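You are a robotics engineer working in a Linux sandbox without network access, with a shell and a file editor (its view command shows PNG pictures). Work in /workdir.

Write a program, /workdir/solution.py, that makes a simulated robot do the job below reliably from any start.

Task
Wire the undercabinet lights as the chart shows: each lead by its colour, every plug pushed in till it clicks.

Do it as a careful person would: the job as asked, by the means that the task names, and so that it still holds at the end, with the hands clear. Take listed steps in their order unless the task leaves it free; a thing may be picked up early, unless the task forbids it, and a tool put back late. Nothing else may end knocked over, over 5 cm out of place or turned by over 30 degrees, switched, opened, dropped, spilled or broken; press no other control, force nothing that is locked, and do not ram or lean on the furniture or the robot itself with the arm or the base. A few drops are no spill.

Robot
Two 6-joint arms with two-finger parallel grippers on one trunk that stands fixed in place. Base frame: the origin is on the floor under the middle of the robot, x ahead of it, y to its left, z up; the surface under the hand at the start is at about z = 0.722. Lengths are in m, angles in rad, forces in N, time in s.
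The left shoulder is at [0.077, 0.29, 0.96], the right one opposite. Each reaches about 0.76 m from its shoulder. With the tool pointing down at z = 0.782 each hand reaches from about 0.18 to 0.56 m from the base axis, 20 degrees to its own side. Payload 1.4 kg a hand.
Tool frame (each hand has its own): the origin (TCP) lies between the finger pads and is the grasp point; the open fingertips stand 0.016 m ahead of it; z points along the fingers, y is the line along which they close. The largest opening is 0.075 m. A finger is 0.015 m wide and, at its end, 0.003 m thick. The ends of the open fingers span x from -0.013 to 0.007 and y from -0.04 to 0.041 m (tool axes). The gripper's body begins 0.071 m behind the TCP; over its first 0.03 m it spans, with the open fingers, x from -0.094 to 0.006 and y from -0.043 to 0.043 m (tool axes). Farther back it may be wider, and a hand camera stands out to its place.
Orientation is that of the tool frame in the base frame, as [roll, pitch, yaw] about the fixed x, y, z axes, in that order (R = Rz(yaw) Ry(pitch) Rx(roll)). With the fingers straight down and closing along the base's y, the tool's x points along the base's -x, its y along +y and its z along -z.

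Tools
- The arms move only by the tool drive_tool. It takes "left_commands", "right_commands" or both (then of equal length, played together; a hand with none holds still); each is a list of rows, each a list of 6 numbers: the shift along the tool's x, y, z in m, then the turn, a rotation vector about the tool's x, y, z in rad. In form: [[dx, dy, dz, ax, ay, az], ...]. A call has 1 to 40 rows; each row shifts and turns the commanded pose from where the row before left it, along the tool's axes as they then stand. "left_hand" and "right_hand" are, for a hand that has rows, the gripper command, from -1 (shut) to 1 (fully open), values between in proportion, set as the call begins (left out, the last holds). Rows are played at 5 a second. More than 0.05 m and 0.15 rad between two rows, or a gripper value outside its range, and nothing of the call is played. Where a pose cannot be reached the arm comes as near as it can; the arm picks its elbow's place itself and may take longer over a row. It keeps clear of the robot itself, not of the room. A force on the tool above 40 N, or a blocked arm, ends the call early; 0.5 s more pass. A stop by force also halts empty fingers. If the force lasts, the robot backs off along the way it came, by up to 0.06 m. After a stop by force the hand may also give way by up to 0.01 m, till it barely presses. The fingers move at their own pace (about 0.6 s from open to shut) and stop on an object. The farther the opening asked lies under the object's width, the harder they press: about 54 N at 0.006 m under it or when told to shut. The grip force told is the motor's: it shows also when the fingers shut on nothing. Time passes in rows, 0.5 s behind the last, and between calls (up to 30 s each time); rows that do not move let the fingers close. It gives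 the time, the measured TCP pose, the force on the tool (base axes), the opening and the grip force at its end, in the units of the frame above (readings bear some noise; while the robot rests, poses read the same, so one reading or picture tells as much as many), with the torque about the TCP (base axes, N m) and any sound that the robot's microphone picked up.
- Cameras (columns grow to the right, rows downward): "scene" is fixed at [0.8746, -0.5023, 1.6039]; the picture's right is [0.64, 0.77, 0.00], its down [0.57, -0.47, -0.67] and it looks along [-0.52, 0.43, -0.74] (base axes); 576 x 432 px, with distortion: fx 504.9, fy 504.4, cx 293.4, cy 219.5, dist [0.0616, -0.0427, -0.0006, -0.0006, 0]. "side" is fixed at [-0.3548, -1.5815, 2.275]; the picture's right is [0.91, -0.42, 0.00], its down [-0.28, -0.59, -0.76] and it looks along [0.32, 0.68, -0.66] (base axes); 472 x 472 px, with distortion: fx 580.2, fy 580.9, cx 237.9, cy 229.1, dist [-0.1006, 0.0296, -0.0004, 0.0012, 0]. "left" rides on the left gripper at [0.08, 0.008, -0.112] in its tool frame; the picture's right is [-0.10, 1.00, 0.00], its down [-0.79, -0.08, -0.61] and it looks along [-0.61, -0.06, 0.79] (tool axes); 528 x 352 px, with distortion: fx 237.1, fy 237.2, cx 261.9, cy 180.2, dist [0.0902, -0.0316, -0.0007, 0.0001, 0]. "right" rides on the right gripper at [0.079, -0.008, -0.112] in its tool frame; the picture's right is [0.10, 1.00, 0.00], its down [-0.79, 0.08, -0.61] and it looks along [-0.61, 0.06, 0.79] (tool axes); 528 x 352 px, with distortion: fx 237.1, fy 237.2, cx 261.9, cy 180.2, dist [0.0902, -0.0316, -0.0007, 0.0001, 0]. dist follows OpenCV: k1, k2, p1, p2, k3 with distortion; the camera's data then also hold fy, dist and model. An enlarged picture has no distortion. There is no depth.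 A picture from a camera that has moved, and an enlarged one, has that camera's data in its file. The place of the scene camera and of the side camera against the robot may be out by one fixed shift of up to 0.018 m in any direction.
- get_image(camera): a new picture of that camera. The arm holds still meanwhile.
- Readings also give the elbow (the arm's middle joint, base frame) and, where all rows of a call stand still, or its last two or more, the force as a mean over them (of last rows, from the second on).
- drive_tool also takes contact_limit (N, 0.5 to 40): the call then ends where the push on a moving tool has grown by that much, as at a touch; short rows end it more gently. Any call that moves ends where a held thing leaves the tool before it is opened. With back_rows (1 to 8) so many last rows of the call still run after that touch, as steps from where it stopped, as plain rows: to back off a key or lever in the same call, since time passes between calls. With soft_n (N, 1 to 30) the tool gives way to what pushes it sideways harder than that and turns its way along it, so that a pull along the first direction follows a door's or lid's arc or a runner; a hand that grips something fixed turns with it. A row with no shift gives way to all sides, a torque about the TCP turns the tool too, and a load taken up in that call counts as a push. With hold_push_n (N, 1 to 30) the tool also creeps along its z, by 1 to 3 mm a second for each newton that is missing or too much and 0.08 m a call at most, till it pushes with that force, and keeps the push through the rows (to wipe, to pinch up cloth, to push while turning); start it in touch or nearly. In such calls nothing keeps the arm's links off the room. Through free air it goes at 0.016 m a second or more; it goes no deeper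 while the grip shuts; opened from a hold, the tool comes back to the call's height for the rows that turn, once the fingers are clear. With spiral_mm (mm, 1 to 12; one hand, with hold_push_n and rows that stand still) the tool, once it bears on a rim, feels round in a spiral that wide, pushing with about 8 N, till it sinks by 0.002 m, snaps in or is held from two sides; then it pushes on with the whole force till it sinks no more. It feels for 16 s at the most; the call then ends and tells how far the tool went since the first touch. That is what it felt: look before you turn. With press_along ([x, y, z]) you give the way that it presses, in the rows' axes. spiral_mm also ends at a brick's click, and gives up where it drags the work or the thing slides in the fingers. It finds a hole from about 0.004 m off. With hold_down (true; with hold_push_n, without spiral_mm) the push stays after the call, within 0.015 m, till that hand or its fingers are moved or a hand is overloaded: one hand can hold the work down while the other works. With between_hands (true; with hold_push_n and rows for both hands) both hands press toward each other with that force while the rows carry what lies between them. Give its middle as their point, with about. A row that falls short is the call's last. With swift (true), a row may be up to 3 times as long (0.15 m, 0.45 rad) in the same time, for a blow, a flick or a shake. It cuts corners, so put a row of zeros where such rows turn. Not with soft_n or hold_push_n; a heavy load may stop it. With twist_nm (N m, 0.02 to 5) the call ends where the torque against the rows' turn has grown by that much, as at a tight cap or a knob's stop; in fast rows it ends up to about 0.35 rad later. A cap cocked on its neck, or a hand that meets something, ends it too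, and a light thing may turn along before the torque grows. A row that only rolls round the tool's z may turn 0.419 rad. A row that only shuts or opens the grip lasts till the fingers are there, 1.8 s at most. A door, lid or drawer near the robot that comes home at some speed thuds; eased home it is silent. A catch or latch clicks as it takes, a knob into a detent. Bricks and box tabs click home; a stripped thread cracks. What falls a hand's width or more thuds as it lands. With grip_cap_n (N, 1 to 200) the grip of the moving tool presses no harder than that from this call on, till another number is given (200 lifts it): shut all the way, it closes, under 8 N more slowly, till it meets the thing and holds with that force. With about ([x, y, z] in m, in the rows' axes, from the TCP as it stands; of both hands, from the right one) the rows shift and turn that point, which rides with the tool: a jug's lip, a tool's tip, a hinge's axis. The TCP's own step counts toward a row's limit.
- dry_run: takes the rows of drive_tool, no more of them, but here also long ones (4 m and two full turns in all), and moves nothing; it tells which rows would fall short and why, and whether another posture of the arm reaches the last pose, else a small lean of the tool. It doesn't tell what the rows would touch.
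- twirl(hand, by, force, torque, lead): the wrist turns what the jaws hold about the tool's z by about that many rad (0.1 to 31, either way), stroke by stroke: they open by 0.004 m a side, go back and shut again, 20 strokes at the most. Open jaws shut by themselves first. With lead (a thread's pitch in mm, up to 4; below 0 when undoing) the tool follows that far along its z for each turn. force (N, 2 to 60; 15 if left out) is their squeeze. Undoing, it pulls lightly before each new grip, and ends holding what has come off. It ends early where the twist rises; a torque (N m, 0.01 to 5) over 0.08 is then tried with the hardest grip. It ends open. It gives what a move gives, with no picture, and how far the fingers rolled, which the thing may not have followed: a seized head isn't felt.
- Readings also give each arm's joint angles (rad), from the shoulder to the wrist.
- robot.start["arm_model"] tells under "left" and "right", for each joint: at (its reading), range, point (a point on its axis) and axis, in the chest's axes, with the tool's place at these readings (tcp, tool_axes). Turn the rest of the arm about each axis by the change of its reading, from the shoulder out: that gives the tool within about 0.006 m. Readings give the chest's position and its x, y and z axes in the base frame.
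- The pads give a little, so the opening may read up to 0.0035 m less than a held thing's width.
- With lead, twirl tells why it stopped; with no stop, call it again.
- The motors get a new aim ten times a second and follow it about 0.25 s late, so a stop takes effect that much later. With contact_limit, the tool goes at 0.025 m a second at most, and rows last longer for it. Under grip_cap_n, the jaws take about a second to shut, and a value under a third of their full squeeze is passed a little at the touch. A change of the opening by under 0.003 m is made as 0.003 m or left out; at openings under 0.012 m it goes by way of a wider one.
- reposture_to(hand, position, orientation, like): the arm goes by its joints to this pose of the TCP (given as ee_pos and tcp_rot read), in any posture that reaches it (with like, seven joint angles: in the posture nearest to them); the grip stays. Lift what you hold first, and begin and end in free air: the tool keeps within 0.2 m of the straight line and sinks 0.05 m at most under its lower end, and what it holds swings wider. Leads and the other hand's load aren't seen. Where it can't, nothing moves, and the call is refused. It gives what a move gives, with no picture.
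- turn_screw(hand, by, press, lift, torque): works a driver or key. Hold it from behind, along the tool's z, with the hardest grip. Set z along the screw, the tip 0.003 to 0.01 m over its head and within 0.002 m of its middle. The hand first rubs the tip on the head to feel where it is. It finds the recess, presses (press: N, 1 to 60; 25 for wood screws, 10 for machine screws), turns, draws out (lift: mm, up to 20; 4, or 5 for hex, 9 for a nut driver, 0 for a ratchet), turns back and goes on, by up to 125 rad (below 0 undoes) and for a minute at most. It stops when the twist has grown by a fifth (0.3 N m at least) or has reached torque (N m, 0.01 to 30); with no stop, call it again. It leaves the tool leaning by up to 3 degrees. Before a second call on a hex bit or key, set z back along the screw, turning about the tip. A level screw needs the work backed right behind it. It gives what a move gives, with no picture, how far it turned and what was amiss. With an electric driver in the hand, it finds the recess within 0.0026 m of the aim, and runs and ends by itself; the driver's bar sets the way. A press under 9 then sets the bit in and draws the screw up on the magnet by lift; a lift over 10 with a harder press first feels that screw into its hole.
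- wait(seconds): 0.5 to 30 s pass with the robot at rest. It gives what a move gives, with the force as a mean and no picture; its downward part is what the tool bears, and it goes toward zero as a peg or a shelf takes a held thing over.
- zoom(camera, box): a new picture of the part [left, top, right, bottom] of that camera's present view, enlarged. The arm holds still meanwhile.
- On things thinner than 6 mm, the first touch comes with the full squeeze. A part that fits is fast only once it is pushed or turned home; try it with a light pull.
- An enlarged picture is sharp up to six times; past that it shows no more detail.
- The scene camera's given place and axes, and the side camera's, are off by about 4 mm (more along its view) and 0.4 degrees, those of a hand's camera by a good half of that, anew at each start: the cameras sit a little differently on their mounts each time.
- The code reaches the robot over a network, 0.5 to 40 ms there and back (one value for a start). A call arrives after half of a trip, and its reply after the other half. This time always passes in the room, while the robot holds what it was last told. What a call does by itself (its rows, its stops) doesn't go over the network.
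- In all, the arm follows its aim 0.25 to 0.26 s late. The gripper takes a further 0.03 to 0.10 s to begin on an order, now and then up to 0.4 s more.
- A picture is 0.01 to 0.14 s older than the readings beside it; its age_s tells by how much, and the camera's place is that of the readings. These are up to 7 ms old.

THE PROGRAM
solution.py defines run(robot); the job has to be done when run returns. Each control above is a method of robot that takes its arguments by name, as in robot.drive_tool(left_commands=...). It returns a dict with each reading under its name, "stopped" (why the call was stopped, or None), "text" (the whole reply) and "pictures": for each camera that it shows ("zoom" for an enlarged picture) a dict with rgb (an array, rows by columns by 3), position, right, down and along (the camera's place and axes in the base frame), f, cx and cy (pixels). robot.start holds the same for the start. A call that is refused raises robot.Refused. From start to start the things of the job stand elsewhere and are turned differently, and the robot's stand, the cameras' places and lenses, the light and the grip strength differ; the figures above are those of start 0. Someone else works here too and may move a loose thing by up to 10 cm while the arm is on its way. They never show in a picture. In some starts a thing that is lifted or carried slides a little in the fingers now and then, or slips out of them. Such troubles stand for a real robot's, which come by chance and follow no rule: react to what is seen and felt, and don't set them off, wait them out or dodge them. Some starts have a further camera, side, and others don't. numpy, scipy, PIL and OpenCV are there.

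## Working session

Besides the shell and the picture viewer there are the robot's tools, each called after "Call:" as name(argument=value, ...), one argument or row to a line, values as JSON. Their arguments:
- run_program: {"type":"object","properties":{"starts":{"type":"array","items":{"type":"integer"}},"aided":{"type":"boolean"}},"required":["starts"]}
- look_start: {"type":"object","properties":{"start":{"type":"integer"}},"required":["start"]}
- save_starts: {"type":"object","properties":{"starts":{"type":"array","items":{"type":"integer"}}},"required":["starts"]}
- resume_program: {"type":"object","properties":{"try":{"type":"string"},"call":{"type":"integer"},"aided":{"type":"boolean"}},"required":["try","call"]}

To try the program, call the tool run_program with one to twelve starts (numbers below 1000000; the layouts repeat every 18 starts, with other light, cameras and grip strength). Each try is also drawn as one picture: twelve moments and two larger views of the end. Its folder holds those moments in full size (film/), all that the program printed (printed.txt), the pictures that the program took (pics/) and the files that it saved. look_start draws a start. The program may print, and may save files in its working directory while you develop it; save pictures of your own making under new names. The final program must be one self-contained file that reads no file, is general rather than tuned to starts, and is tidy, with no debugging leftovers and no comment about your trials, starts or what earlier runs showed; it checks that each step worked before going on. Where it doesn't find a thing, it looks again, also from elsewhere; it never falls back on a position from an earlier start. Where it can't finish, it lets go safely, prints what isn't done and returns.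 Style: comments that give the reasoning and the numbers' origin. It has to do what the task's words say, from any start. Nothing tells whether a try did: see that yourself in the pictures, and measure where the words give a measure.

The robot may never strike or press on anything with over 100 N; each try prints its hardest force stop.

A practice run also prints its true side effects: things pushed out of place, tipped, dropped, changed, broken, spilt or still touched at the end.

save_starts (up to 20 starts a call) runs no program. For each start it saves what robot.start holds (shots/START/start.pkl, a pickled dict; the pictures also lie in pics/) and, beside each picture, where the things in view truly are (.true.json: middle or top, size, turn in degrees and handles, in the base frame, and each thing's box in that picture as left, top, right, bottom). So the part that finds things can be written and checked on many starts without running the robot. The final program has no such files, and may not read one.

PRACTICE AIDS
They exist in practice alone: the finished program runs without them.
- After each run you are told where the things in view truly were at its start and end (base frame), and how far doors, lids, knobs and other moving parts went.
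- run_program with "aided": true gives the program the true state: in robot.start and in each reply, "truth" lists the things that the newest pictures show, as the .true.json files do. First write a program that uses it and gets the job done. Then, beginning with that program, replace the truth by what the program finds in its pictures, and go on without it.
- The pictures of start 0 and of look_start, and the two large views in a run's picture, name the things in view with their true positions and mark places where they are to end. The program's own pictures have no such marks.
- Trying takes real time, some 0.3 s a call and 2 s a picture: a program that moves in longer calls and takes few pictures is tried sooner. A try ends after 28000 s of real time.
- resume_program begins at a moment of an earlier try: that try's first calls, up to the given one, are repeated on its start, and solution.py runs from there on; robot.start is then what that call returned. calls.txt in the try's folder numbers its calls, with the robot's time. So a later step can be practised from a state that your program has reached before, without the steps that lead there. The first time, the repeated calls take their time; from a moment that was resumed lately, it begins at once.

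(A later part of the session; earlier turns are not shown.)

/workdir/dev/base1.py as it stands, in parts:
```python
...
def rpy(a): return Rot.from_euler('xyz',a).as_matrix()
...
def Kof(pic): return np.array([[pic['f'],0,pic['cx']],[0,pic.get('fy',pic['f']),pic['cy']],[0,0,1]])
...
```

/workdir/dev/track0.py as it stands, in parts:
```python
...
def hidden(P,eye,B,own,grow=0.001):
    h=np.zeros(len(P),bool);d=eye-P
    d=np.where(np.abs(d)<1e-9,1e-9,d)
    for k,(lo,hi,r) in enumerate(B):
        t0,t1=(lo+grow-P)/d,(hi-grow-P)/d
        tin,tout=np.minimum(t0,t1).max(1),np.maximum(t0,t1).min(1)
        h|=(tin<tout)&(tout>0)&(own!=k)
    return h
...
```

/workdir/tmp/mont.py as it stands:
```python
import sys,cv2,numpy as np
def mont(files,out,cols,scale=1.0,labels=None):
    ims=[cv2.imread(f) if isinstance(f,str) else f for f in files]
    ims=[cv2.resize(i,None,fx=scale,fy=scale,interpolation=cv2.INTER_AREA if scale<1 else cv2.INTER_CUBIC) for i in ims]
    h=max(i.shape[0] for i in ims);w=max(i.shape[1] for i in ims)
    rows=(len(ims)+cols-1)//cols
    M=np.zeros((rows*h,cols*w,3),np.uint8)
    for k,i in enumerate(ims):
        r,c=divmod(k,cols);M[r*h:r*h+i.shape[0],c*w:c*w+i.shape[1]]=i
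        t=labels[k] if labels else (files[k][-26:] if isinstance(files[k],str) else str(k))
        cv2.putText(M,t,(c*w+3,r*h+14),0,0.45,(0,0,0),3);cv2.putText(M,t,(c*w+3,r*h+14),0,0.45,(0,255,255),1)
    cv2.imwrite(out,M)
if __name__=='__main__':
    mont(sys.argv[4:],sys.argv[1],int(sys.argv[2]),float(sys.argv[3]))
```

View /workdir/tmp/m1.png

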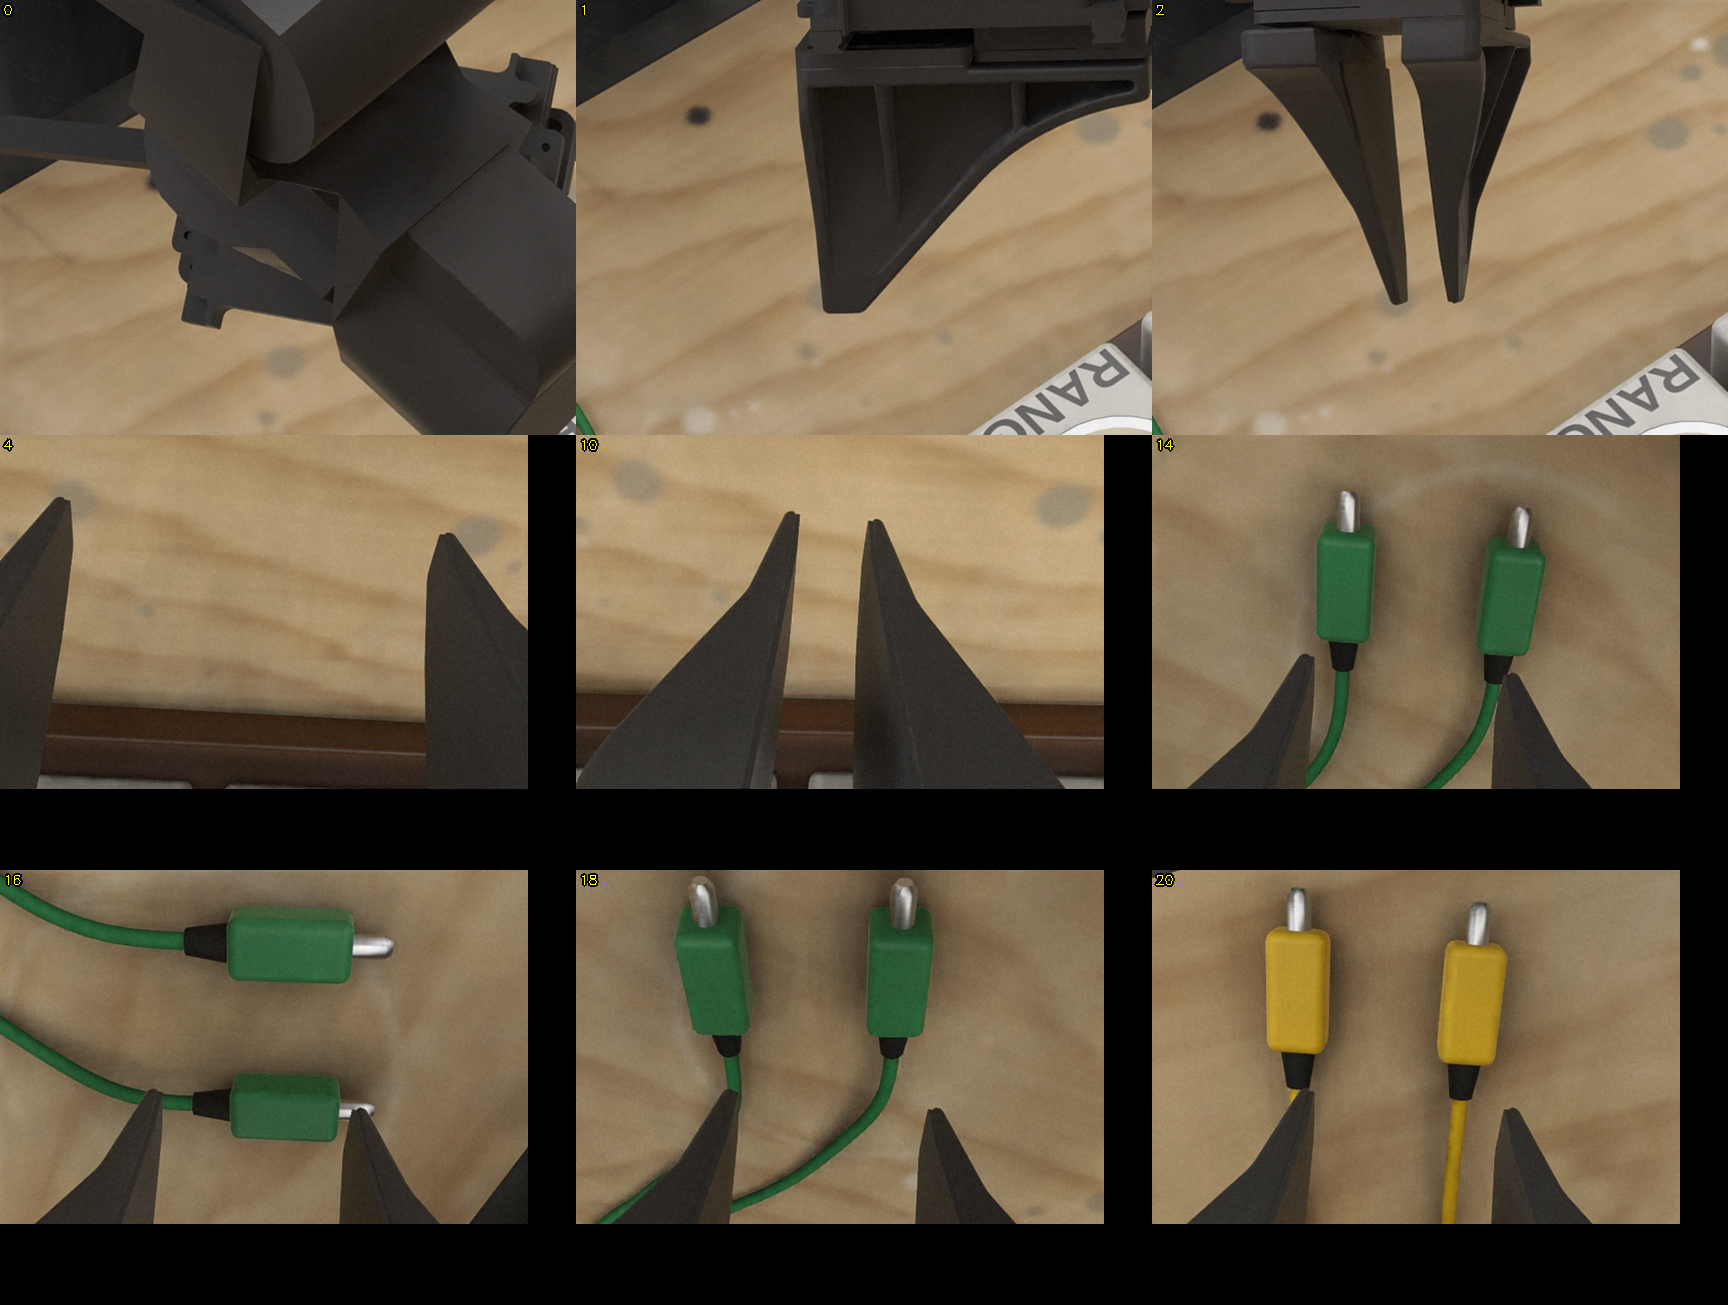

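View /workdir/start0/pics/000_scene.png

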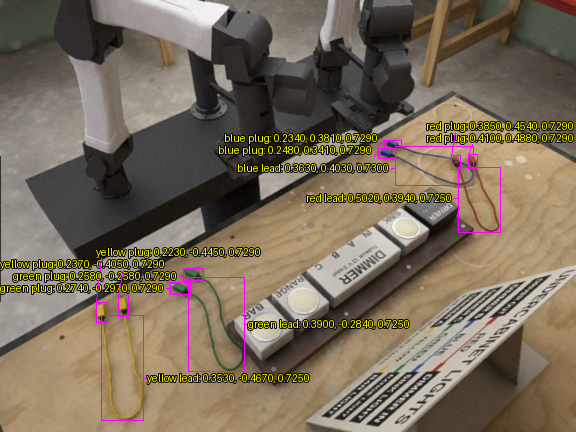

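```bash
cd /workdir && cat > tmp/tips.py <<'E'
import sys,json,glob;sys.path.insert(0,'dev');sys.path.insert(0,'tmp')
from base1 import *
from mont import mont
out=[];ims=[]
for n in range(36):
    st=pickle.load(open(f'shots/{n}/start.pkl','rb'))
    tr=json.load(open(glob.glob(f'shots/{n}/pics/*scene*.true.json')[0]))
    if n<3: print(str(tr)[:300])
    for side in ('left','right'):
        pic=st['pictures'][side];K=Kof(pic);im=cv2.undistort(pic['rgb'],K,np.array(pic['dist'],float))
        R=rpy(st[side+'_tcp_rot']);p=np.array(st[side+'_ee_pos'])
        Rc=R.T@np.stack([pic['right'],pic['down'],pic['along']],1);pc=R.T@(pic['position']-p)
        g=cv2.resize(im.max(2).astype(np.float32),None,fx=4,fy=4,interpolation=cv2.INTER_CUBIC)
        tips=[]
        for sg in (-1,1):
            c=(np.array([-0.005,sg*0.039,0.016])-pc)@Rc;u=c[:2]/c[2]*237.1+K[:2,2]
            x0,y0=int(u[0]*4-70),int(u[1]*4-60);w=g[y0:y0+140,x0:x0+140]
            lo,hi=np.percentile(w,3),np.percentile(w,60)
            nl,lab=cv2.connectedComponents((w<(lo+hi)/2).astype(np.uint8))
            k=np.bincount(lab[-1][lab[-1]>0],minlength=1).argmax()
            ys,xs=np.where(lab==k);t=ys<=ys.min()+4
            tips.append([(x0+xs[t].mean()+.5)/4-.5,(y0+ys.min())/4-.5,ys.min(),(lab==k).sum()])
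        tips=np.array(tips);d=np.c_[(tips[:,:2]-K[:2,2])/237.1,[1,1]]@Rc.T
        w=st[side+'_width']+0.003
        s=np.linalg.lstsq(np.c_[-d[0],d[1]],[0,w,0],rcond=None)[0]
        mid=pc+(d[0]*s[0]+d[1]*s[1])/2;res=d[1]*s[1]-d[0]*s[0]-[0,w,0]
        ok=(tips[:,2]>3).all() and np.linalg.norm(res)<0.002
        if ok: out.append(np.r_[mid,res,side=='left'])
        if n<12: print(n,side,np.round(mid*1e3,1),np.round(res*1e3,1),tips[:,3],st[side+'_width'],ok,np.round(pc*1e3,1))
out=np.array(out);print(len(out),out.mean(0)*1e3,out.std(0)*1e3)
for s in (0,1): print(out[out[:,6]==s].mean(0)*1e3)
E
python3 tmp/tips.py; cat tmp/d.py | head -40
```

```text
{'time_s': 0.0, 'things': [{'name': 'red lead', 'centre': [0.502, 0.394, 0.725], 'corners': [[0.571, 0.326, 0.724], [0.587, 0.349, 0.724], [0.427, 0.475, 0.729], [0.403, 0.441, 0.729]], 'top_z': 0.729, 'box': [458, 167, 500, 232]}, {'name': 'red plug', 'centre': [0.41, 0.488, 0.729], 'size': [0.014,
0 left [-2.4 -1.4 27.3] [-2.7 -0.1 -1.6] [8784. 3561.] 0.075 False [  79.5    8.7 -112.3]
0 right [ 8.9 -2.4 11.2] [ 0.2 -0.   0.1] [6655. 9588.] 0.075 False [  80.4   -7.7 -113. ]
{'time_s': 0.0, 'things': [{'name': 'red lead', 'centre': [0.596, 0.629, 0.725], 'corners': [[0.518, 0.551, 0.729], [0.684, 0.67, 0.724], [0.667, 0.694, 0.724], [0.495, 0.586, 0.729]], 'top_z': 0.729, 'box': [138, 353, 262, 428]}, {'name': 'red plug', 'centre': [0.477, 0.574, 0.729], 'size': [0.014,
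1 left [ 5.   3.2 10.2] [ 0.1 -0.   0.1] [10901. 10191.] 0.075 True [  78.8    7.9 -112.3]
1 right [ 2.8 -1.  15.5] [ 0.1 -0.   0. ] [6817. 8047.] 0.075 True [  79.4   -7.  -113.1]
{'time_s': 0.0, 'things': [{'name': 'red lead', 'centre': [0.463, 0.491, 0.725], 'corners': [[0.356, 0.463, 0.729], [0.559, 0.482, 0.724], [0.557, 0.51, 0.724], [0.354, 0.505, 0.729]], 'top_z': 0.729, 'box': [386, 112, 458, 142]}, {'name': 'red plug', 'centre': [0.332, 0.504, 0.729], 'size': [0.014,
2 left [ 5.7 -0.4 13.9] [ 2.5 -0.1  1.5] [7367. 5378.] 0.075 False [  79.8    8.5 -112.2]
2 right [ 3.2 -2.2 19.4] [ 2.1 -0.1  1.3] [ 3457. 10506.] 0.075 False [  80.3   -7.6 -113. ]
3 left [ 5.5  1.9 13.7] [ 0.6 -0.   0.3] [8358. 6707.] 0.0749 True [  80.1    8.5 -112.3]
3 right [ 7.2 -4.2 -4.2] [15.1 -4.6 10.4] [  43. 4363.] 0.0749 False [  80.6   -8.8 -113.1]
4 left [ 9.  -2.  12.2] [-0.6 -0.  -0.4] [10359. 17855.] 0.075 False [  79.7    8.2 -112.4]
4 right [ 4.9  0.1 17.2] [-0. -0. -0.] [8572. 8480.] 0.075 True [  80.2   -8.1 -112.7]
5 left [ 6.7 -1.7 10. ] [ 0. -0.  0.] [ 9087. 10018.] 0.075 True [  80.8    7.4 -112.1]
5 right [ 6.6 -2.3 13.7] [-0.1 -0.  -0. ] [10350.  8544.] 0.075 False [  79.1   -9.  -113.3]
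6 left [ 1.3  0.5 11.9] [-11.4  -2.4  -7.3] [7434. 2473.] 0.0749 False [  79.8    8.  -112.1]
6 right [-6.9  5.6 19.5] [16.  -5.2 11.1] [ 358. 7874.] 0.0749 False [  80.4   -8.  -113. ]
7 left [ 6.1  0.4 10.9] [-0.1 -0.  -0.1] [ 9520. 10186.] 0.075 True [  79.1    8.2 -112.1]
7 right [-5.2  3.5 35.7] [ 0.9 -0.   0.5] [ 5040. 10149.] 0.075 False [  80.2   -7.  -112.6]
8 left [-0.5 -0.8 28.4] [-0.1 -0.  -0. ] [11176. 16411.] 0.075 False [  78.7    8.4 -112.1]
8 right [ 4.5  0.8 18.4] [ 1.7 -0.   1. ] [4322. 7946.] 0.075 False [  79.8   -7.3 -112.8]
9 left [ 7.   1.6 13.4] [-0.3 -0.  -0.2] [9984. 7196.] 0.075 True [  79.8    8.4 -112.2]
9 right [ 6.1 -1.3 15.4] [-0.2 -0.  -0.1] [10831.  5878.] 0.075 False [  80.2   -7.8 -113.1]
10 left [-1.2 -2.2 29.7] [-0.2 -0.  -0.1] [10417.  2651.] 0.075 False [  79.7    8.6 -112.1]
10 right [ 7.8  0.7 13.4] [-0. -0. -0.] [4418. 5149.] 0.075 False [  80.5   -7.6 -112.8]
11 left [10.5  2.8 -5.5] [-12.8  -3.2  -8.6] [8344.  261.] 0.0749 False [  80.2    8.7 -112. ]
11 right [-4.7  3.8 20. ] [ 8.4 -1.3  5.5] [  958. 10885.] 0.0749 False [  80.2   -8.3 -113.1]
18 [  5.4022  -0.0666  12.9485   0.0259  -0.0014   0.0161 444.4444] [  1.4468   1.4782   2.4564   0.2836   0.0019   0.1666 496.904 ]
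[ 5.1707 -0.4484 13.0357  0.0399 -0.0014  0.0242  0.    ]
[   5.6916    0.4106   12.8395    0.0083   -0.0014    0.006  1000.    ]
import sys,json;sys.path.insert(0,'dev');sys.path.insert(0,'tmp')
from track0 import *
from scipy.optimize import least_squares
S,poses,good=pickle.load(open('tmp/poses2.pkl','rb'))
out={}
def corners(t):
    a=np.radians(t['yaw']+90);ax=np.array([np.cos(a),np.sin(a),0]);b=np.array([-ax[1],ax[0],0])
    return np.array([np.array(t['centre'])+ax*i*0.024+b*j*0.007+[0,0,k*0.007] for i in(-1,1) for j in(-1,1) for k in(-1,1)])
for s in range(18):
    st=pickle.load(open(f'shots/{s}/start.pkl','rb'));pic=st['pictures']['scene']
    T=[t for t in json.load(open(f'shots/{s}/pics/000_scene.true.json'))['things'] if 'plug' in t['name'] and 'box' in t]
    C=np.array([t['centre'] for t in T]);B=np.array([t['box'] for t in T],float);c=(B[:,:2]+B[:,2:])/2-0.5
    # board against the scene camera
    v=View(pic);best=None
    for dx in (0.42,0.52):
      for _,R,p in coarse(v,S,v.R,v.p-[dx,0,0.722],0.2)[:2]:
        # slide on the table instead of turning
        d=R@v.R.T; g=np.array([0.05,0,0.04]); ray_=d.T@(g-p); G=v.p+ray_*(0.762-v.p[2])/ray_[2]
        for yaw in (-0.1,-0.05,0,0.05,0.1):
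            Rb=rv([0,0,yaw]);O=G-Rb@g
            R1,p1,info=fit(v,S,Rb.T@v.R,Rb.T@(v.p-O),sched=((6,(0,1)),(4,(0,1)),(2,(0,1))))
            sc=0 if info is None else (np.abs(info[3])<0.6).sum()
            if best is None or sc>best[0]: best=(sc,R1,p1,info[4] if info else 0)
    sc,R1,p1,tot=best
    # plugs in the board frame, then the board in the base frame
    pb=dict(pic,position=p1,right=R1[:,0],down=R1[:,1],along=R1[:,2]);Q=onz(pb,c,0.007)[:,:2]
    r=least_squares(lambda x:((Q@rv([0,0,x[2]])[:2,:2].T+x[:2])-C[:,:2]).ravel()*1e3,[0.4,0,0],loss='soft_l1',f_scale=2)
    print(s,sc,tot,np.round(r.x[:2],4),'yaw',np.round(np.degrees(r.x[2]),1),'rms',np.round(np.abs(r.fun).mean(),1),len(T))
    out[s]=r.x
pickle.dump(out,open('tmp/boards.pkl','wb'))
```

```bash
cd /workdir && mkdir -p src && cat > src/a_geom.py <<'E'
import math

import cv2
import numpy as np
from scipy.spatial.transform import Rotation

# ---------------------------------------------------------------------------
# The job and its parts
# ---------------------------------------------------------------------------
# All planning is in the board's frame: x = 0 is the plane of the socket faces,
# with +x into the sockets, y = 0 is the dimmer's middle and z = 0 the table.
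# The parts' sizes were measured in close pictures from many sides.

# The chart, row by row. The dimmer's socket is named first.
CHART = {
    "red": ("DIMMER IN", "DRIVER OUT"),
    "blue": ("DIMMER B", "SINK"),
    "green": ("DIMMER C", "RANGE"),
    "yellow": ("DIMMER A", "BAR"),
}
SOCKET_Y = {
    "DRIVER OUT": 0.2397, "SINK": 0.145, "DIMMER IN": 0.069, "DIMMER A": 0.023,
    "DIMMER B": -0.023, "DIMMER C": -0.069, "RANGE": -0.145, "BAR": -0.233,
}
SOCKET_Z, SOCKET_RADIUS = 0.0351, 0.0031
# Boxes as (low corner, high corner, edge radius): four white units, the black
# driver, and the brown board under them.
UNIT_SPANS = [(-0.095, 0.095), (0.1068, 0.183), (-0.183, -0.1068), (-0.271, -0.1948), (0.1948, 0.2842)]
UNIT_TOP = 0.0555
BOXES = [(np.array([0, a, 0.0178]), np.array([0.0862, b, UNIT_TOP]), 0.0042) for a, b in UNIT_SPANS]
BOXES.append((np.array([-0.0193, -0.2781, 0]), np.array([0.1297, 0.292, 0.0168]), 0.001))
DRIVER, BOARD = 4, 5

# A plug's frame: origin in the middle of its coloured body, x toward the pin.
BODY_HALF = np.array([0.014, 0.007, 0.007])
BODY_EDGE_RADIUS = 0.002
PIN_LENGTH = BOOT_LENGTH = 0.010
BOOT_RADII = (0.0042, 0.003)  # at the body and at the cord

TABLE_HEIGHT = 0.722  # in the base frame, as the task gives it

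# ---------------------------------------------------------------------------
# Geometry. A pose is a 4 x 4 matrix; a twist is a shift and a rotation vector.
# ---------------------------------------------------------------------------


def turn(vector):
    return cv2.Rodrigues(np.asarray(vector, float))[0]


def rotation_vector(matrix):
    return cv2.Rodrigues(np.ascontiguousarray(matrix))[0].ravel()


def pose(position=(0, 0, 0), rotation=np.eye(3)):
    result = np.eye(4)
    result[:3, :3], result[:3, 3] = rotation, position
    return result


def inverse(frame):
    return pose(-frame[:3, :3].T @ frame[:3, 3], frame[:3, :3].T)


def place(frame, points):
    return np.asarray(points, float) @ frame[:3, :3].T + frame[:3, 3]


def shifted(frame, shift):
    return pose(frame[:3, 3] + shift, frame[:3, :3])


def nudged(frame, twist):
    """The frame shifted, and turned about its own origin, along the outer axes."""
    return pose(frame[:3, 3] + twist[:3], turn(twist[3:]) @ frame[:3, :3])


def difference(goal, frame):
    """The twist that nudges frame onto goal."""
    angle = Rotation.from_matrix(goal[:3, :3] @ frame[:3, :3].T).as_rotvec()
    return np.r_[goal[:3, 3] - frame[:3, 3], angle]


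def wrapped(angle):
    return (angle + math.pi) % (2 * math.pi) - math.pi


def flat(x, y, z, heading):
    return pose((x, y, z), turn([0, 0, heading]))


def heading_of(frame):
    return math.atan2(frame[1, 0], frame[0, 0])


FINGERS_DOWN = np.diag([-1.0, 1.0, -1.0])


def hand_pose(position, heading=0.0, pitch=0.0, roll=0.0):
    """A tool pose. At heading 0 its camera is on the robot's side; pitch leans the fingers forward."""
    return pose(position, turn([0, 0, heading]) @ turn([roll, 0, 0]) @ turn([0, -pitch, 0]) @ FINGERS_DOWN)


def hand_angles(frame):
    heading, roll, tilt = Rotation.from_matrix(frame[:3, :3] @ FINGERS_DOWN).as_euler("ZXY")
    return np.array([heading, -tilt, roll])
E
cat > src/b_vision.py <<'E'


# ---------------------------------------------------------------------------
# Pictures
# ---------------------------------------------------------------------------


def camera_pose(picture):
    axes = np.stack([picture["right"], picture["down"], picture["along"]], 1)
    return pose(picture["position"], Rotation.from_matrix(axes).as_matrix())


def finger_hulls(width):
    """Convex hulls, in the tool frame, that cover the two wedge fingers and the gripper's body."""
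    section = [(0.007, -0.001, 0.018), (0.007, 0.005, 0.018), (-0.013, 0, 0.018), (-0.013, 0.005, 0.018),
               (0.008, -0.001, -0.05), (0.008, 0.032, -0.05), (-0.06, -0.001, -0.05), (-0.06, 0.032, -0.05)]
    hulls = [[(x, sign * (width / 2 + y), z) for x, y, z in section] for sign in (-1, 1)]
    half = max(0.046, width / 2 + 0.03)
    hulls.append([(x, y, z) for x in (0.008, -0.09) for y in (-half, half) for z in (-0.05, -0.13)])
    return hulls


class View:
    """An undistorted picture with the pose of its camera in the board's frame."""

    def __init__(self, picture, camera):
        self.focal = np.array([picture["f"], picture.get("fy", picture["f"])])
        self.centre = np.array([picture["cx"], picture["cy"]])
        rgb = np.ascontiguousarray(picture["rgb"])
        self.hidden = np.zeros(rgb.shape[:2], np.uint8)
        if picture.get("dist") is not None:
            lens = np.diag([*self.focal, 1.0])
            lens[:2, 2] = self.centre
            rgb = cv2.undistort(rgb, lens, np.array(picture["dist"], float))
            self.hidden[rgb.max(2) == 0] = 1
        self.rgb = rgb.astype(np.float32)
        self.camera = camera

    def hide_gripper(self, mount, width):
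        for hull in finger_hulls(width):
            corners = self.pixels(hull, mount)
            cv2.fillConvexPoly(self.hidden, cv2.convexHull(np.round(corners).astype(np.int32)), 1)
        self.hidden = cv2.dilate(self.hidden, np.ones((7, 7), np.uint8))

    def pixels(self, points, camera=None):
        local = place(inverse(self.camera if camera is None else camera), points)
        return local[..., :2] / np.maximum(local[..., 2:], 1e-3) * self.focal + self.centre

    def rays(self, pixels):
        flat_part = (np.asarray(pixels, float) - self.centre) / self.focal
        return np.concatenate([flat_part, np.ones_like(flat_part[..., :1])], -1) @ self.camera[:3, :3].T

    def on_level(self, pixels, height):
        """Where the pixels' rays meet the level plane at that height."""
        rays, eye = self.rays(pixels), self.camera[:3, 3]
        return eye + rays * (height - eye[2]) / np.minimum(rays[..., 2:], -1e-3)

    def shows(self, points, border=4):
        """Which points fall inside the picture and beside the gripper."""
        pixels = self.pixels(points)
        rows, columns = self.hidden.shape
        inside = (pixels > border).all(-1) & (pixels < [columns - border - 1, rows - border - 1]).all(-1)
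        inside &= place(inverse(self.camera), points)[..., 2] > 0.02
        spots = np.where(inside[..., None], pixels, 0).astype(int)
        return inside & (self.hidden[spots[..., 1], spots[..., 0]] == 0)

    def scale(self, point):
        """Pixels per metre at that point."""
        return self.focal[0] / max(place(inverse(self.camera), point)[2], 0.02)


def sample(image, pixels):
    pixels = np.asarray(pixels, np.float32)
    return cv2.remap(image, pixels[..., 0], pixels[..., 1], cv2.INTER_LINEAR, borderMode=cv2.BORDER_REPLICATE)


# ---------------------------------------------------------------------------
# Fitting a known shape to the edges in a picture
# ---------------------------------------------------------------------------
# An outline is an array of rows: point (3), outward normal (3), tangent (3),
# and the index of the image channel that falls when one steps outward there.


def outline_rows(points, normals, tangents, channel):
    rows = np.zeros((len(points), 10))
    rows[:, :3], rows[:, 3:6], rows[:, 6:9], rows[:, 9] = points, normals, tangents, channel
    return rows


def box_outline(low, high, radius, eye, step, channel):
    """The silhouette of a box with rounded edges, as seen from eye."""
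    low, high = low + radius, high - radius
    rows = []
    for along in range(3):
        i, j = (along + 1) % 3, (along + 2) % 3
        count = max(2, int((high[along] - low[along]) / step))
        for sign_i, sign_j in ((-1, -1), (-1, 1), (1, -1), (1, 1)):
            points = np.zeros((count, 3))
            points[:, along] = low[along] + (high[along] - low[along]) * (np.arange(count) + 0.5) / count
            points[:, i], points[:, j] = high[i] if sign_i > 0 else low[i], high[j] if sign_j > 0 else low[j]
            ahead_i, ahead_j = (eye[i] - points[0, i]) * sign_i, (eye[j] - points[0, j]) * sign_j
            if ahead_i * ahead_j < 0:  # one of the edge's two faces is seen, the other not
                normal = np.zeros(3)
                normal[i], normal[j] = sign_i * abs(ahead_j), sign_j * abs(ahead_i)
                normal /= np.linalg.norm(normal)
                rows.append(outline_rows(points + radius * normal, normal, np.eye(3)[along], channel))
    return np.vstack(rows)


def behind_box(points, eye, low, high):
    """Which points the box hides from eye."""
    way = eye - points
    way = np.where(np.abs(way) < 1e-9, 1e-9, way)
    first, second = (low - points) / way, (high - points) / way
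    enters, leaves = np.minimum(first, second).max(1), np.maximum(first, second).min(1)
    return (enters < leaves) & (leaves > 0)


def find_edges(view, channels, outline, frame, reach):
    """Search across the outline, reach pixels to either side, for the steepest fall of its channel."""
    points = place(frame, outline[:, :3])
    pixels = view.pixels(points)
    tangent = view.pixels(points + 1e-4 * outline[:, 6:9] @ frame[:3, :3].T) - pixels
    outward = view.pixels(points + 1e-4 * outline[:, 3:6] @ frame[:3, :3].T) - pixels
    across = tangent[:, ::-1] * [1, -1] / (np.linalg.norm(tangent, axis=1, keepdims=True) + 1e-12)
    across *= np.sign((across * outward).sum(1, keepdims=True))
    steps = np.arange(-reach - 1, reach + 1.01, 0.5)
    probes = pixels[:, None] + steps[:, None] * across[:, None]
    profiles = np.zeros(probes.shape[:2], np.float32)
    for index, channel in enumerate(channels):
        own = outline[:, 9] == index
        if own.any():
            profiles[own] = sample(channel, probes[own])
    fall, offsets = profiles[:, :-3] - profiles[:, 3:], (steps[3:] + steps[:-3]) / 2
    best = 1 + (fall * np.exp(-0.5 * (offsets / reach) ** 2))[:, 1:-1].argmax(1)
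    before, peak, after = (fall[np.arange(len(best)), best + k] for k in (-1, 0, 1))
    found = (peak > 0.12) & (peak >= before) & (peak >= after)  # channels are scaled to a contrast near 1
    offset = offsets[best] + 0.25 * (before - after) / np.minimum(before - 2 * peak + after, -1e-6)
    return found, pixels + offset[:, None] * across, across


class Fit:
    """A shape's pose fitted to a picture's edges, held by a Gaussian prior on its twist.

    outline_at(frame) gives the visible outline. noise is an edge's error in pixels, set well above the
    true scatter because neighbouring edges err alike. share tells how much of the outline was matched.
    """

    def __init__(self, view, channels, outline_at, prior, covariance, reaches, noise):
        self.frame, self.covariance, self.count, self.share = prior, covariance, 0, 0.0
        stiffness = np.linalg.inv(covariance)
        for reach in reaches:
            outline = outline_at(self.frame)
            if len(outline) < 8:
                self.count, self.share = 0, 0.0
                return
            found, edges, across = find_edges(view, channels, outline, self.frame, reach)
            local, edges, across = outline[found, :3], edges[found], across[found]
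            for _ in range(5):
                points = place(self.frame, local)
                pixels = view.pixels(points)
                miss = ((pixels - edges) * across).sum(1)
                slope = np.stack([((view.pixels(points + 1e-5 * axis) - pixels) * across).sum(1) / 1e-5
                                  for axis in np.eye(3)], 1)
                jacobian = np.hstack([slope, np.cross(points - self.frame[:3, 3], slope)])
                weight = 1 / (1 + (miss / max(0.6, reach / 3)) ** 2) ** 2 / noise ** 2
                information = stiffness + jacobian.T @ (jacobian * weight[:, None])
                pull = stiffness @ difference(prior, self.frame) - jacobian.T @ (weight * miss)
                self.frame = nudged(self.frame, np.linalg.solve(information, pull))
            self.covariance = np.linalg.inv(information)
            self.count = int((np.abs(miss) < 1.0).sum())
            self.share = self.count / len(outline)


# ---------------------------------------------------------------------------
# Seeing the board
# ---------------------------------------------------------------------------


def board_outline(view, frame):
    eye = place(inverse(frame), view.camera[:3, 3])
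    rows = []
    for index, (low, high, radius) in enumerate(BOXES):
        own = box_outline(low, high, radius, eye, 0.004, int(index >= DRIVER))
        for other, (low, high, _) in enumerate(BOXES):
            if other != index:
                own = own[~behind_box(own[:, :3], eye, low + 0.001, high - 0.001)]
        rows.append(own)
    if eye[0] < -0.04:  # the holes show only from well in front of them
        angles = np.arange(16) * math.pi / 8
        normals = np.stack([0 * angles, np.cos(angles), np.sin(angles)], 1)
        for y in SOCKET_Y.values():
            rim = np.array([0, y, SOCKET_Z]) + SOCKET_RADIUS * normals
            rows.append(outline_rows(rim, normals, np.cross(normals, [1, 0, 0]), 1))
    rows = np.vstack(rows)
    return rows[view.shows(place(frame, rows[:, :3]))]


def fit_board(view, prior, covariance, reaches):
    bright = np.sqrt(view.rgb.mean(2) + 8) / 5  # the root evens out edges in light and in shade
    return Fit(view, [bright, -bright], lambda frame: board_outline(view, frame), prior, covariance, reaches, 1.5)


def sketch_board(view, camera, shrink, border):
    """A small drawing of the board's blue channel: white units, dark board and driver, mid-grey table."""
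    rows, columns = view.hidden.shape
    sketch = np.zeros((rows // shrink + 2 * border, columns // shrink + 2 * border), np.float32)

    def draw(low, high, shade):
        points = np.array([(x, y, z) for x in np.linspace(low[0], high[0], 3)
                           for y in np.linspace(low[1], high[1], 12) for z in (low[2], high[2])])
        points = points[place(inverse(camera), points)[:, 2] > 0.03]
        if len(points) > 2:
            corners = np.clip((view.pixels(points, camera) + 0.5) / shrink - 0.5 + border, -3000, 3000)
            cv2.fillConvexPoly(sketch, cv2.convexHull(np.round(corners * 8).astype(np.int32)), shade, shift=3)

    low, high, _ = BOXES[BOARD]
    draw(low - [0.04, 0.04, 0], high * [1, 1, 0] + [0.03, 0.04, 0], 0.55)
    draw(low, high, 0.2)
    for index in sorted(range(BOARD), key=lambda i: -abs(np.mean(UNIT_SPANS[i]) - camera[1, 3])):
        low, high, _ = BOXES[index]
        draw(low, high, 0.2 if index == DRIVER else 0.5)
        if index != DRIVER:
            if camera[0, 3] < 0:
                draw(low, [low[0], high[1], high[2]], 0.9)
            draw([low[0], low[1], high[2]], high, 1.0)
    return sketch


def match_board(view, cameras, reach):
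    """Slide the board's sketch over the picture, up to reach rad, for each supposed camera pose.

    Gives (correlation, camera pose turned so that the sketch fits), the best first.
    """
    shrink = max(1, round(view.focal[0] / 80))
    border = int(reach * view.focal[0] / shrink)
    rows, columns = view.hidden.shape
    size = (columns // shrink, rows // shrink)
    blue = cv2.resize(view.rgb[..., 2] / 255, size, interpolation=cv2.INTER_AREA)
    seen = (cv2.resize(np.float32(view.hidden), size, interpolation=cv2.INTER_AREA) < 0.1).astype(np.float32)

    def slide(big, small):
        return cv2.matchTemplate(big, small, cv2.TM_CCORR)

    matches = []
    for camera in cameras:
        sketch = sketch_board(view, camera, shrink, border)
        drawn = np.float32(sketch > 0)
        area = slide(drawn, seen) + 1e-6
        sum_sketch, sum_blue = slide(sketch, seen), slide(drawn, blue * seen)
        spread = (slide(sketch ** 2, seen) - sum_sketch ** 2 / area) * (slide(drawn, blue ** 2 * seen) - sum_blue ** 2 / area)
        score = (slide(sketch, blue * seen) - sum_sketch * sum_blue / area) / np.sqrt(np.maximum(spread, 1e-3))
        score *= np.minimum(1, area / (0.5 * area[border, border] + 1))  # a small overlap proves little
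        down, right = (np.array(np.unravel_index(score.argmax(), score.shape)) - border) * shrink / view.focal[0]
        matches.append((float(score.max()), camera @ pose(rotation=turn([-down, right, 0]))))
    return sorted(matches, key=lambda match: -match[0])


def locate_board(picture):
    """The board's frame in the base frame from one overview picture, with the fit's quality."""
    view = View(picture, camera_pose(picture))
    given, middle = view.camera, np.array([0.05, 0, 0.04])
    # Any board that the arms can work at lies within about 0.15 m of one of these places.
    guesses = [inverse(flat(x, y, TABLE_HEIGHT, heading)) @ given
               for x in (0.4, 0.55) for y in (-0.1, 0.1) for heading in (-0.15, 0, 0.15)]
    best, best_count = None, 0
    for _, camera in match_board(view, guesses, 0.2)[:4]:
        # The match turned the camera; slide the board over the table to the same effect.
        view.camera = given
        spot = view.on_level(view.pixels(middle, camera), TABLE_HEIGHT + middle[2])
        for heading in np.linspace(-0.2, 0.2, 9):
            guess = flat(*spot, heading) @ pose(-middle)
            fit = fit_board(view, guess, np.diag([0.02, 0.02, 0.01, 0.01, 0.01, 0.05]) ** 2, (6, 4, 2))
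            if fit.count > best_count:
                best, best_count = fit, fit.count
    return best
E
cat > tmp/t1.py <<'E'
import pickle,time,sys
exec(open('src/a_geom.py').read());exec(open('src/b_vision.py').read())
np.set_printoptions(precision=4,suppress=True,linewidth=200)
B=pickle.load(open('tmp/boards.pkl','rb'))
for n in range(36):
    st=pickle.load(open(f'shots/{n}/start.pkl','rb'));t=time.time()
    f=locate_board(st['pictures']['scene'])
    print(n,f.count,round(f.share,2),f.frame[:3,3],round(math.degrees(heading_of(f.frame)),1),B[n%18][:2],round(time.time()-t,1))
E
python3 tmp/t1.py
```

```text
0 551 0.86 [ 0.4245 -0.0017  0.735 ] -0.3 [0.427  0.0039] 0.7
1 712 0.83 [0.4645 0.103  0.7311] -0.1 [0.4794 0.1029] 0.7
2 670 0.9 [ 0.433  -0.0059  0.7362] 0.4 [0.429  0.0021] 0.7
3 665 0.91 [0.4345 0.0956 0.733 ] 0.1 [0.4282 0.1327] 0.7
4 648 0.75 [0.5471 0.0855 0.72  ] 0.5 [0.5293 0.1225] 0.7
5 688 0.92 [ 0.4876 -0.0917  0.7347] 0.2 [ 0.4756 -0.0962] 0.6
6 703 0.94 [0.5354 0.0932 0.7283] -0.1 [0.5291 0.1023] 0.7
7 718 0.84 [ 0.4747 -0.0996  0.7309] -0.0 [ 0.4799 -0.0939] 0.7
8 177 0.21 [ 0.1756 -0.4998  0.7203] 0.5 [0.6989 0.0106] 0.7
9 660 0.89 [0.485  0.0352 0.7356] 0.3 [0.4787 0.0543] 0.7
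10 671 0.85 [0.4227 0.097  0.7299] -0.6 [0.4262 0.102 ] 0.7
11 558 0.84 [0.43   0.0922 0.7405] -0.1 [0.4121 0.1053] 0.7
12 596 0.76 [ 0.4364 -0.0024  0.7291] 0.2 [0.4264 0.0011] 0.7
13 718 0.84 [0.4199 0.0173 0.738 ] 0.3 [0.431  0.0034] 0.8
14 513 0.83 [0.4305 0.0624 0.7356] -0.3 [0.4279 0.0537] 0.7
15 476 0.55 [ 0.4197 -0.0231  0.7225] -1.4 [ 0.4287 -0.0479] 0.7
16 695 0.89 [ 0.431  -0.0622  0.7354] 0.2 [ 0.4283 -0.0462] 0.7
17 672 0.88 [ 0.5402 -0.1006  0.7267] 0.0 [ 0.5282 -0.0992] 0.7
18 473 0.65 [0.4208 0.0326 0.7298] 0.2 [0.427  0.0039] 0.7
19 428 0.49 [0.4957 0.1988 0.7211] 0.5 [0.4794 0.1029] 0.8
20 740 0.85 [0.42   0.0067 0.7384] -0.3 [0.429  0.0021] 0.7
21 661 0.89 [0.4346 0.1043 0.7354] 0.0 [0.4282 0.1327] 0.7
22 662 0.77 [0.5369 0.1179 0.7227] 0.1 [0.5293 0.1225] 0.8
23 675 0.88 [ 0.4694 -0.0964  0.7398] 0.2 [ 0.4756 -0.0962] 0.7
24 792 0.92 [0.5307 0.0937 0.7356] 0.3 [0.5291 0.1023] 0.8
25 588 0.75 [ 0.4909 -0.0993  0.7328] 0.0 [ 0.4799 -0.0939] 0.7
26 501 0.58 [ 0.4309 -0.0368  0.7265] 0.4 [0.6989 0.0106] 0.7
27 624 0.85 [0.487  0.0481 0.7311] -0.1 [0.4787 0.0543] 0.7
28 116 0.14 [0.2248 0.2213 0.7189] 0.5 [0.4262 0.102 ] 0.7
29 537 0.63 [0.4245 0.1334 0.7308] 0.1 [0.4121 0.1053] 0.7
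30 512 0.65 [0.4157 0.0095 0.7259] 0.0 [0.4264 0.0011] 0.7
31 574 0.67 [0.4181 0.0355 0.7221] 0.2 [0.431  0.0034] 0.7
32 693 0.94 [0.4454 0.0592 0.7389] -0.2 [0.4279 0.0537] 0.7
33 549 0.83 [ 0.4274 -0.0646  0.7309] -0.2 [ 0.4287 -0.0479] 0.7
34 634 0.86 [ 0.4287 -0.0568  0.728 ] -0.0 [ 0.4283 -0.0462] 0.7
35 635 0.86 [ 0.53   -0.0918  0.7371] -0.4 [ 0.5282 -0.0992] 0.7
```

```bash
cd /workdir && python3 - <<'E'
s=open('src/b_vision.py').read()
i=s.index('def locate_board')
s=s[:i]+'''def locate_board(picture):
    """Fit the board's frame, in the base frame, to an overview picture."""
    view = View(picture, camera_pose(picture))
    given, middle = view.camera, np.array([0.05, 0, 0.04])
    # The guesses cover all of the table that both arms reach, and a board that faces the robot.
    guesses = [inverse(flat(x, y, TABLE_HEIGHT, heading)) @ given
               for x in np.arange(0.35, 0.66, 0.075) for y in np.arange(-0.225, 0.23, 0.075)
               for heading in np.arange(-0.16, 0.17, 0.08)]
    fits = []
    for _, camera in match_board(view, guesses, 0.05)[:16]:
        # The match turned the camera; slide the board over the table to the same effect.
        spot = view.on_level(view.pixels(middle, camera), TABLE_HEIGHT + middle[2])
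        guess = flat(*spot, heading_of(given @ inverse(camera))) @ pose(-middle)
        fits.append(fit_board(view, guess, np.diag([0.03, 0.03, 0.02, 0.01, 0.01, 0.05]) ** 2, (8, 6, 4, 3, 2)))
    return max(fits, key=lambda fit: fit.count)
'''
open('src/b_vision.py','w').write(s)
E
python3 tmp/t1.py
```

```text
0 555 0.87 [ 0.4246 -0.0018  0.7352] -0.3 [0.427  0.0039] 1.2
1 714 0.83 [0.4644 0.1035 0.7315] -0.1 [0.4794 0.1029] 1.4
2 670 0.9 [ 0.4332 -0.0063  0.7368] 0.4 [0.429  0.0021] 1.1
3 666 0.91 [0.4346 0.0954 0.7332] 0.1 [0.4282 0.1327] 1.4
4 719 0.84 [0.5468 0.0922 0.7219] 0.4 [0.5293 0.1225] 1.2
5 689 0.93 [ 0.4877 -0.0918  0.7349] 0.2 [ 0.4756 -0.0962] 1.2
6 702 0.94 [0.5354 0.093  0.7286] -0.2 [0.5291 0.1023] 1.6
7 713 0.83 [ 0.4742 -0.1004  0.7318] -0.0 [ 0.4799 -0.0939] 1.2
8 628 0.73 [ 0.4193 -0.0053  0.73  ] 0.3 [0.6989 0.0106] 1.2
9 663 0.89 [0.4851 0.0354 0.736 ] 0.3 [0.4787 0.0543] 1.2
10 668 0.85 [0.4228 0.097  0.7301] -0.6 [0.4262 0.102 ] 1.2
11 557 0.84 [0.4302 0.0924 0.7411] -0.1 [0.4121 0.1053] 1.2
12 598 0.76 [ 0.4364 -0.0024  0.7291] 0.2 [0.4264 0.0011] 1.2
13 725 0.85 [0.4195 0.0166 0.7387] 0.3 [0.431  0.0034] 1.2
14 517 0.84 [0.4309 0.0629 0.7362] -0.3 [0.4279 0.0537] 1.1
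15 710 0.83 [ 0.4247 -0.0484  0.7145] -0.5 [ 0.4287 -0.0479] 1.2
16 691 0.88 [ 0.4311 -0.0623  0.7358] 0.2 [ 0.4283 -0.0462] 1.3
17 669 0.87 [ 0.5402 -0.1006  0.7268] 0.0 [ 0.5282 -0.0992] 1.2
18 642 0.88 [0.4209 0.0126 0.7299] 0.1 [0.427  0.0039] 1.3
19 555 0.64 [0.4963 0.1116 0.7215] 0.5 [0.4794 0.1029] 1.4
20 741 0.86 [0.4199 0.0063 0.7389] -0.3 [0.429  0.0021] 1.4
21 659 0.89 [0.4347 0.1041 0.7358] 0.0 [0.4282 0.1327] 1.3
22 668 0.78 [0.5367 0.1188 0.7233] 0.1 [0.5293 0.1225] 1.2
23 677 0.89 [ 0.4695 -0.0966  0.7403] 0.2 [ 0.4756 -0.0962] 1.1
24 792 0.92 [0.5305 0.0933 0.736 ] 0.3 [0.5291 0.1023] 1.3
25 591 0.75 [ 0.4909 -0.0994  0.733 ] 0.0 [ 0.4799 -0.0939] 1.2
26 709 0.83 [0.4307 0.011  0.7264] 0.3 [0.6989 0.0106] 1.2
27 631 0.86 [0.4872 0.0488 0.7319] -0.1 [0.4787 0.0543] 1.0
28 190 0.26 [0.5898 0.0383 0.7153] 3.7 [0.4262 0.102 ] 1.1
29 723 0.84 [0.4239 0.0907 0.7323] 0.0 [0.4121 0.1053] 1.1
30 518 0.66 [0.416  0.0099 0.7265] 0.0 [0.4264 0.0011] 1.1
31 741 0.86 [ 0.4181 -0.0034  0.7226] 0.2 [0.431  0.0034] 1.2
32 694 0.95 [0.4455 0.0589 0.7392] -0.2 [0.4279 0.0537] 1.2
33 546 0.83 [ 0.4276 -0.0645  0.7313] -0.2 [ 0.4287 -0.0479] 1.1
34 635 0.86 [ 0.4288 -0.0553  0.7296] -0.1 [ 0.4283 -0.0462] 1.1
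35 632 0.85 [ 0.5301 -0.0921  0.7376] -0.4 [ 0.5282 -0.0992] 1.3
```

```bash
cd /workdir && python3 tmp/mont.py tmp/m1.png 2 1.0 shots/28/pics/000_scene.png shots/10/pics/000_scene.png shots/28/pics/000_left.png shots/28/pics/000_right.png
cat > tmp/t2.py <<'E'
import pickle,time,sys
exec(open('src/a_geom.py').read());exec(open('src/b_vision.py').read())
np.set_printoptions(precision=4,suppress=True,linewidth=200)
for n in (28,8,19,30):
    st=pickle.load(open(f'shots/{n}/start.pkl','rb'));t=time.time()
    for c in ('scene','left','right'):
        f=locate_board(st['pictures'][c])
        print(n,c,f.count,round(f.share,2),f.frame[:3,3],round(math.degrees(heading_of(f.frame)),1),round(time.time()-t,1))
    picture=st['pictures']['scene']
    view = View(picture, camera_pose(picture));given=view.camera
    g=[(x,y,h) for x in np.arange(0.35, 0.66, 0.075) for y in np.arange(-0.225, 0.23, 0.075) for h in np.arange(-0.16, 0.17, 0.08)]
    for s,c in match_board(view,[inverse(flat(x,y,TABLE_HEIGHT,h))@given for x,y,h in g],0.05)[:6]: print('   ',round(s,2),view.on_level(view.pixels(np.array([0,0,.04]), c), TABLE_HEIGHT + .04))
E
python3 tmp/t2.py
```

```text
28 scene 190 0.26 [0.5898 0.0383 0.7153] 3.7 1.2
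28 left 734 0.83 [0.4332 0.1154 0.7173] 2.7 2.9
28 right 668 0.76 [0.4203 0.1135 0.7249] 0.8 4.6
    0.51 [0.604  0.0563 0.762 ]
    0.51 [0.2181 0.1327 0.762 ]
    0.5 [0.2096 0.0085 0.762 ]
    0.5 [0.2399 0.0941 0.762 ]
    0.5 [0.2236 0.1059 0.762 ]
    0.5 [0.5909 0.0484 0.762 ]
8 scene 628 0.73 [ 0.4193 -0.0053  0.73  ] 0.3 1.2
8 left 680 0.77 [0.4379 0.0044 0.7241] 2.3 2.9
8 right 743 0.85 [0.4311 0.0034 0.721 ] 2.4 4.6
    0.55 [ 0.4384 -0.0006  0.762 ]
    0.54 [ 0.684  -0.0322  0.762 ]
    0.54 [ 0.696  -0.0656  0.762 ]
    0.54 [0.4432 0.005  0.762 ]
    0.53 [ 0.7091 -0.0231  0.762 ]
    0.53 [0.4325 0.018  0.762 ]
19 scene 555 0.64 [0.4963 0.1116 0.7215] 0.5 1.4
19 left 681 0.77 [0.4767 0.1006 0.7202] 0.1 3.1
19 right 594 0.79 [0.4704 0.1225 0.733 ] 4.4 4.9
    0.54 [0.5062 0.1224 0.762 ]
    0.53 [0.5002 0.1354 0.762 ]
    0.49 [0.5079 0.1197 0.762 ]
    0.49 [0.5062 0.1224 0.762 ]
    0.49 [0.4975 0.1869 0.762 ]
    0.48 [0.5062 0.1224 0.762 ]
30 scene 518 0.66 [0.416  0.0099 0.7265] 0.0 1.2
30 left 609 0.69 [ 0.414  -0.0018  0.7155] -1.5 3.0
30 right 733 0.84 [0.4307 0.0008 0.7266] -1.2 4.7
    0.78 [0.4049 0.0058 0.762 ]
    0.75 [0.4049 0.0058 0.762 ]
    0.74 [ 0.4064 -0.0047  0.762 ]
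    0.72 [0.413  0.0248 0.762 ]
    0.71 [ 0.4064 -0.0047  0.762 ]
    0.71 [0.4049 0.0058 0.762 ]
```

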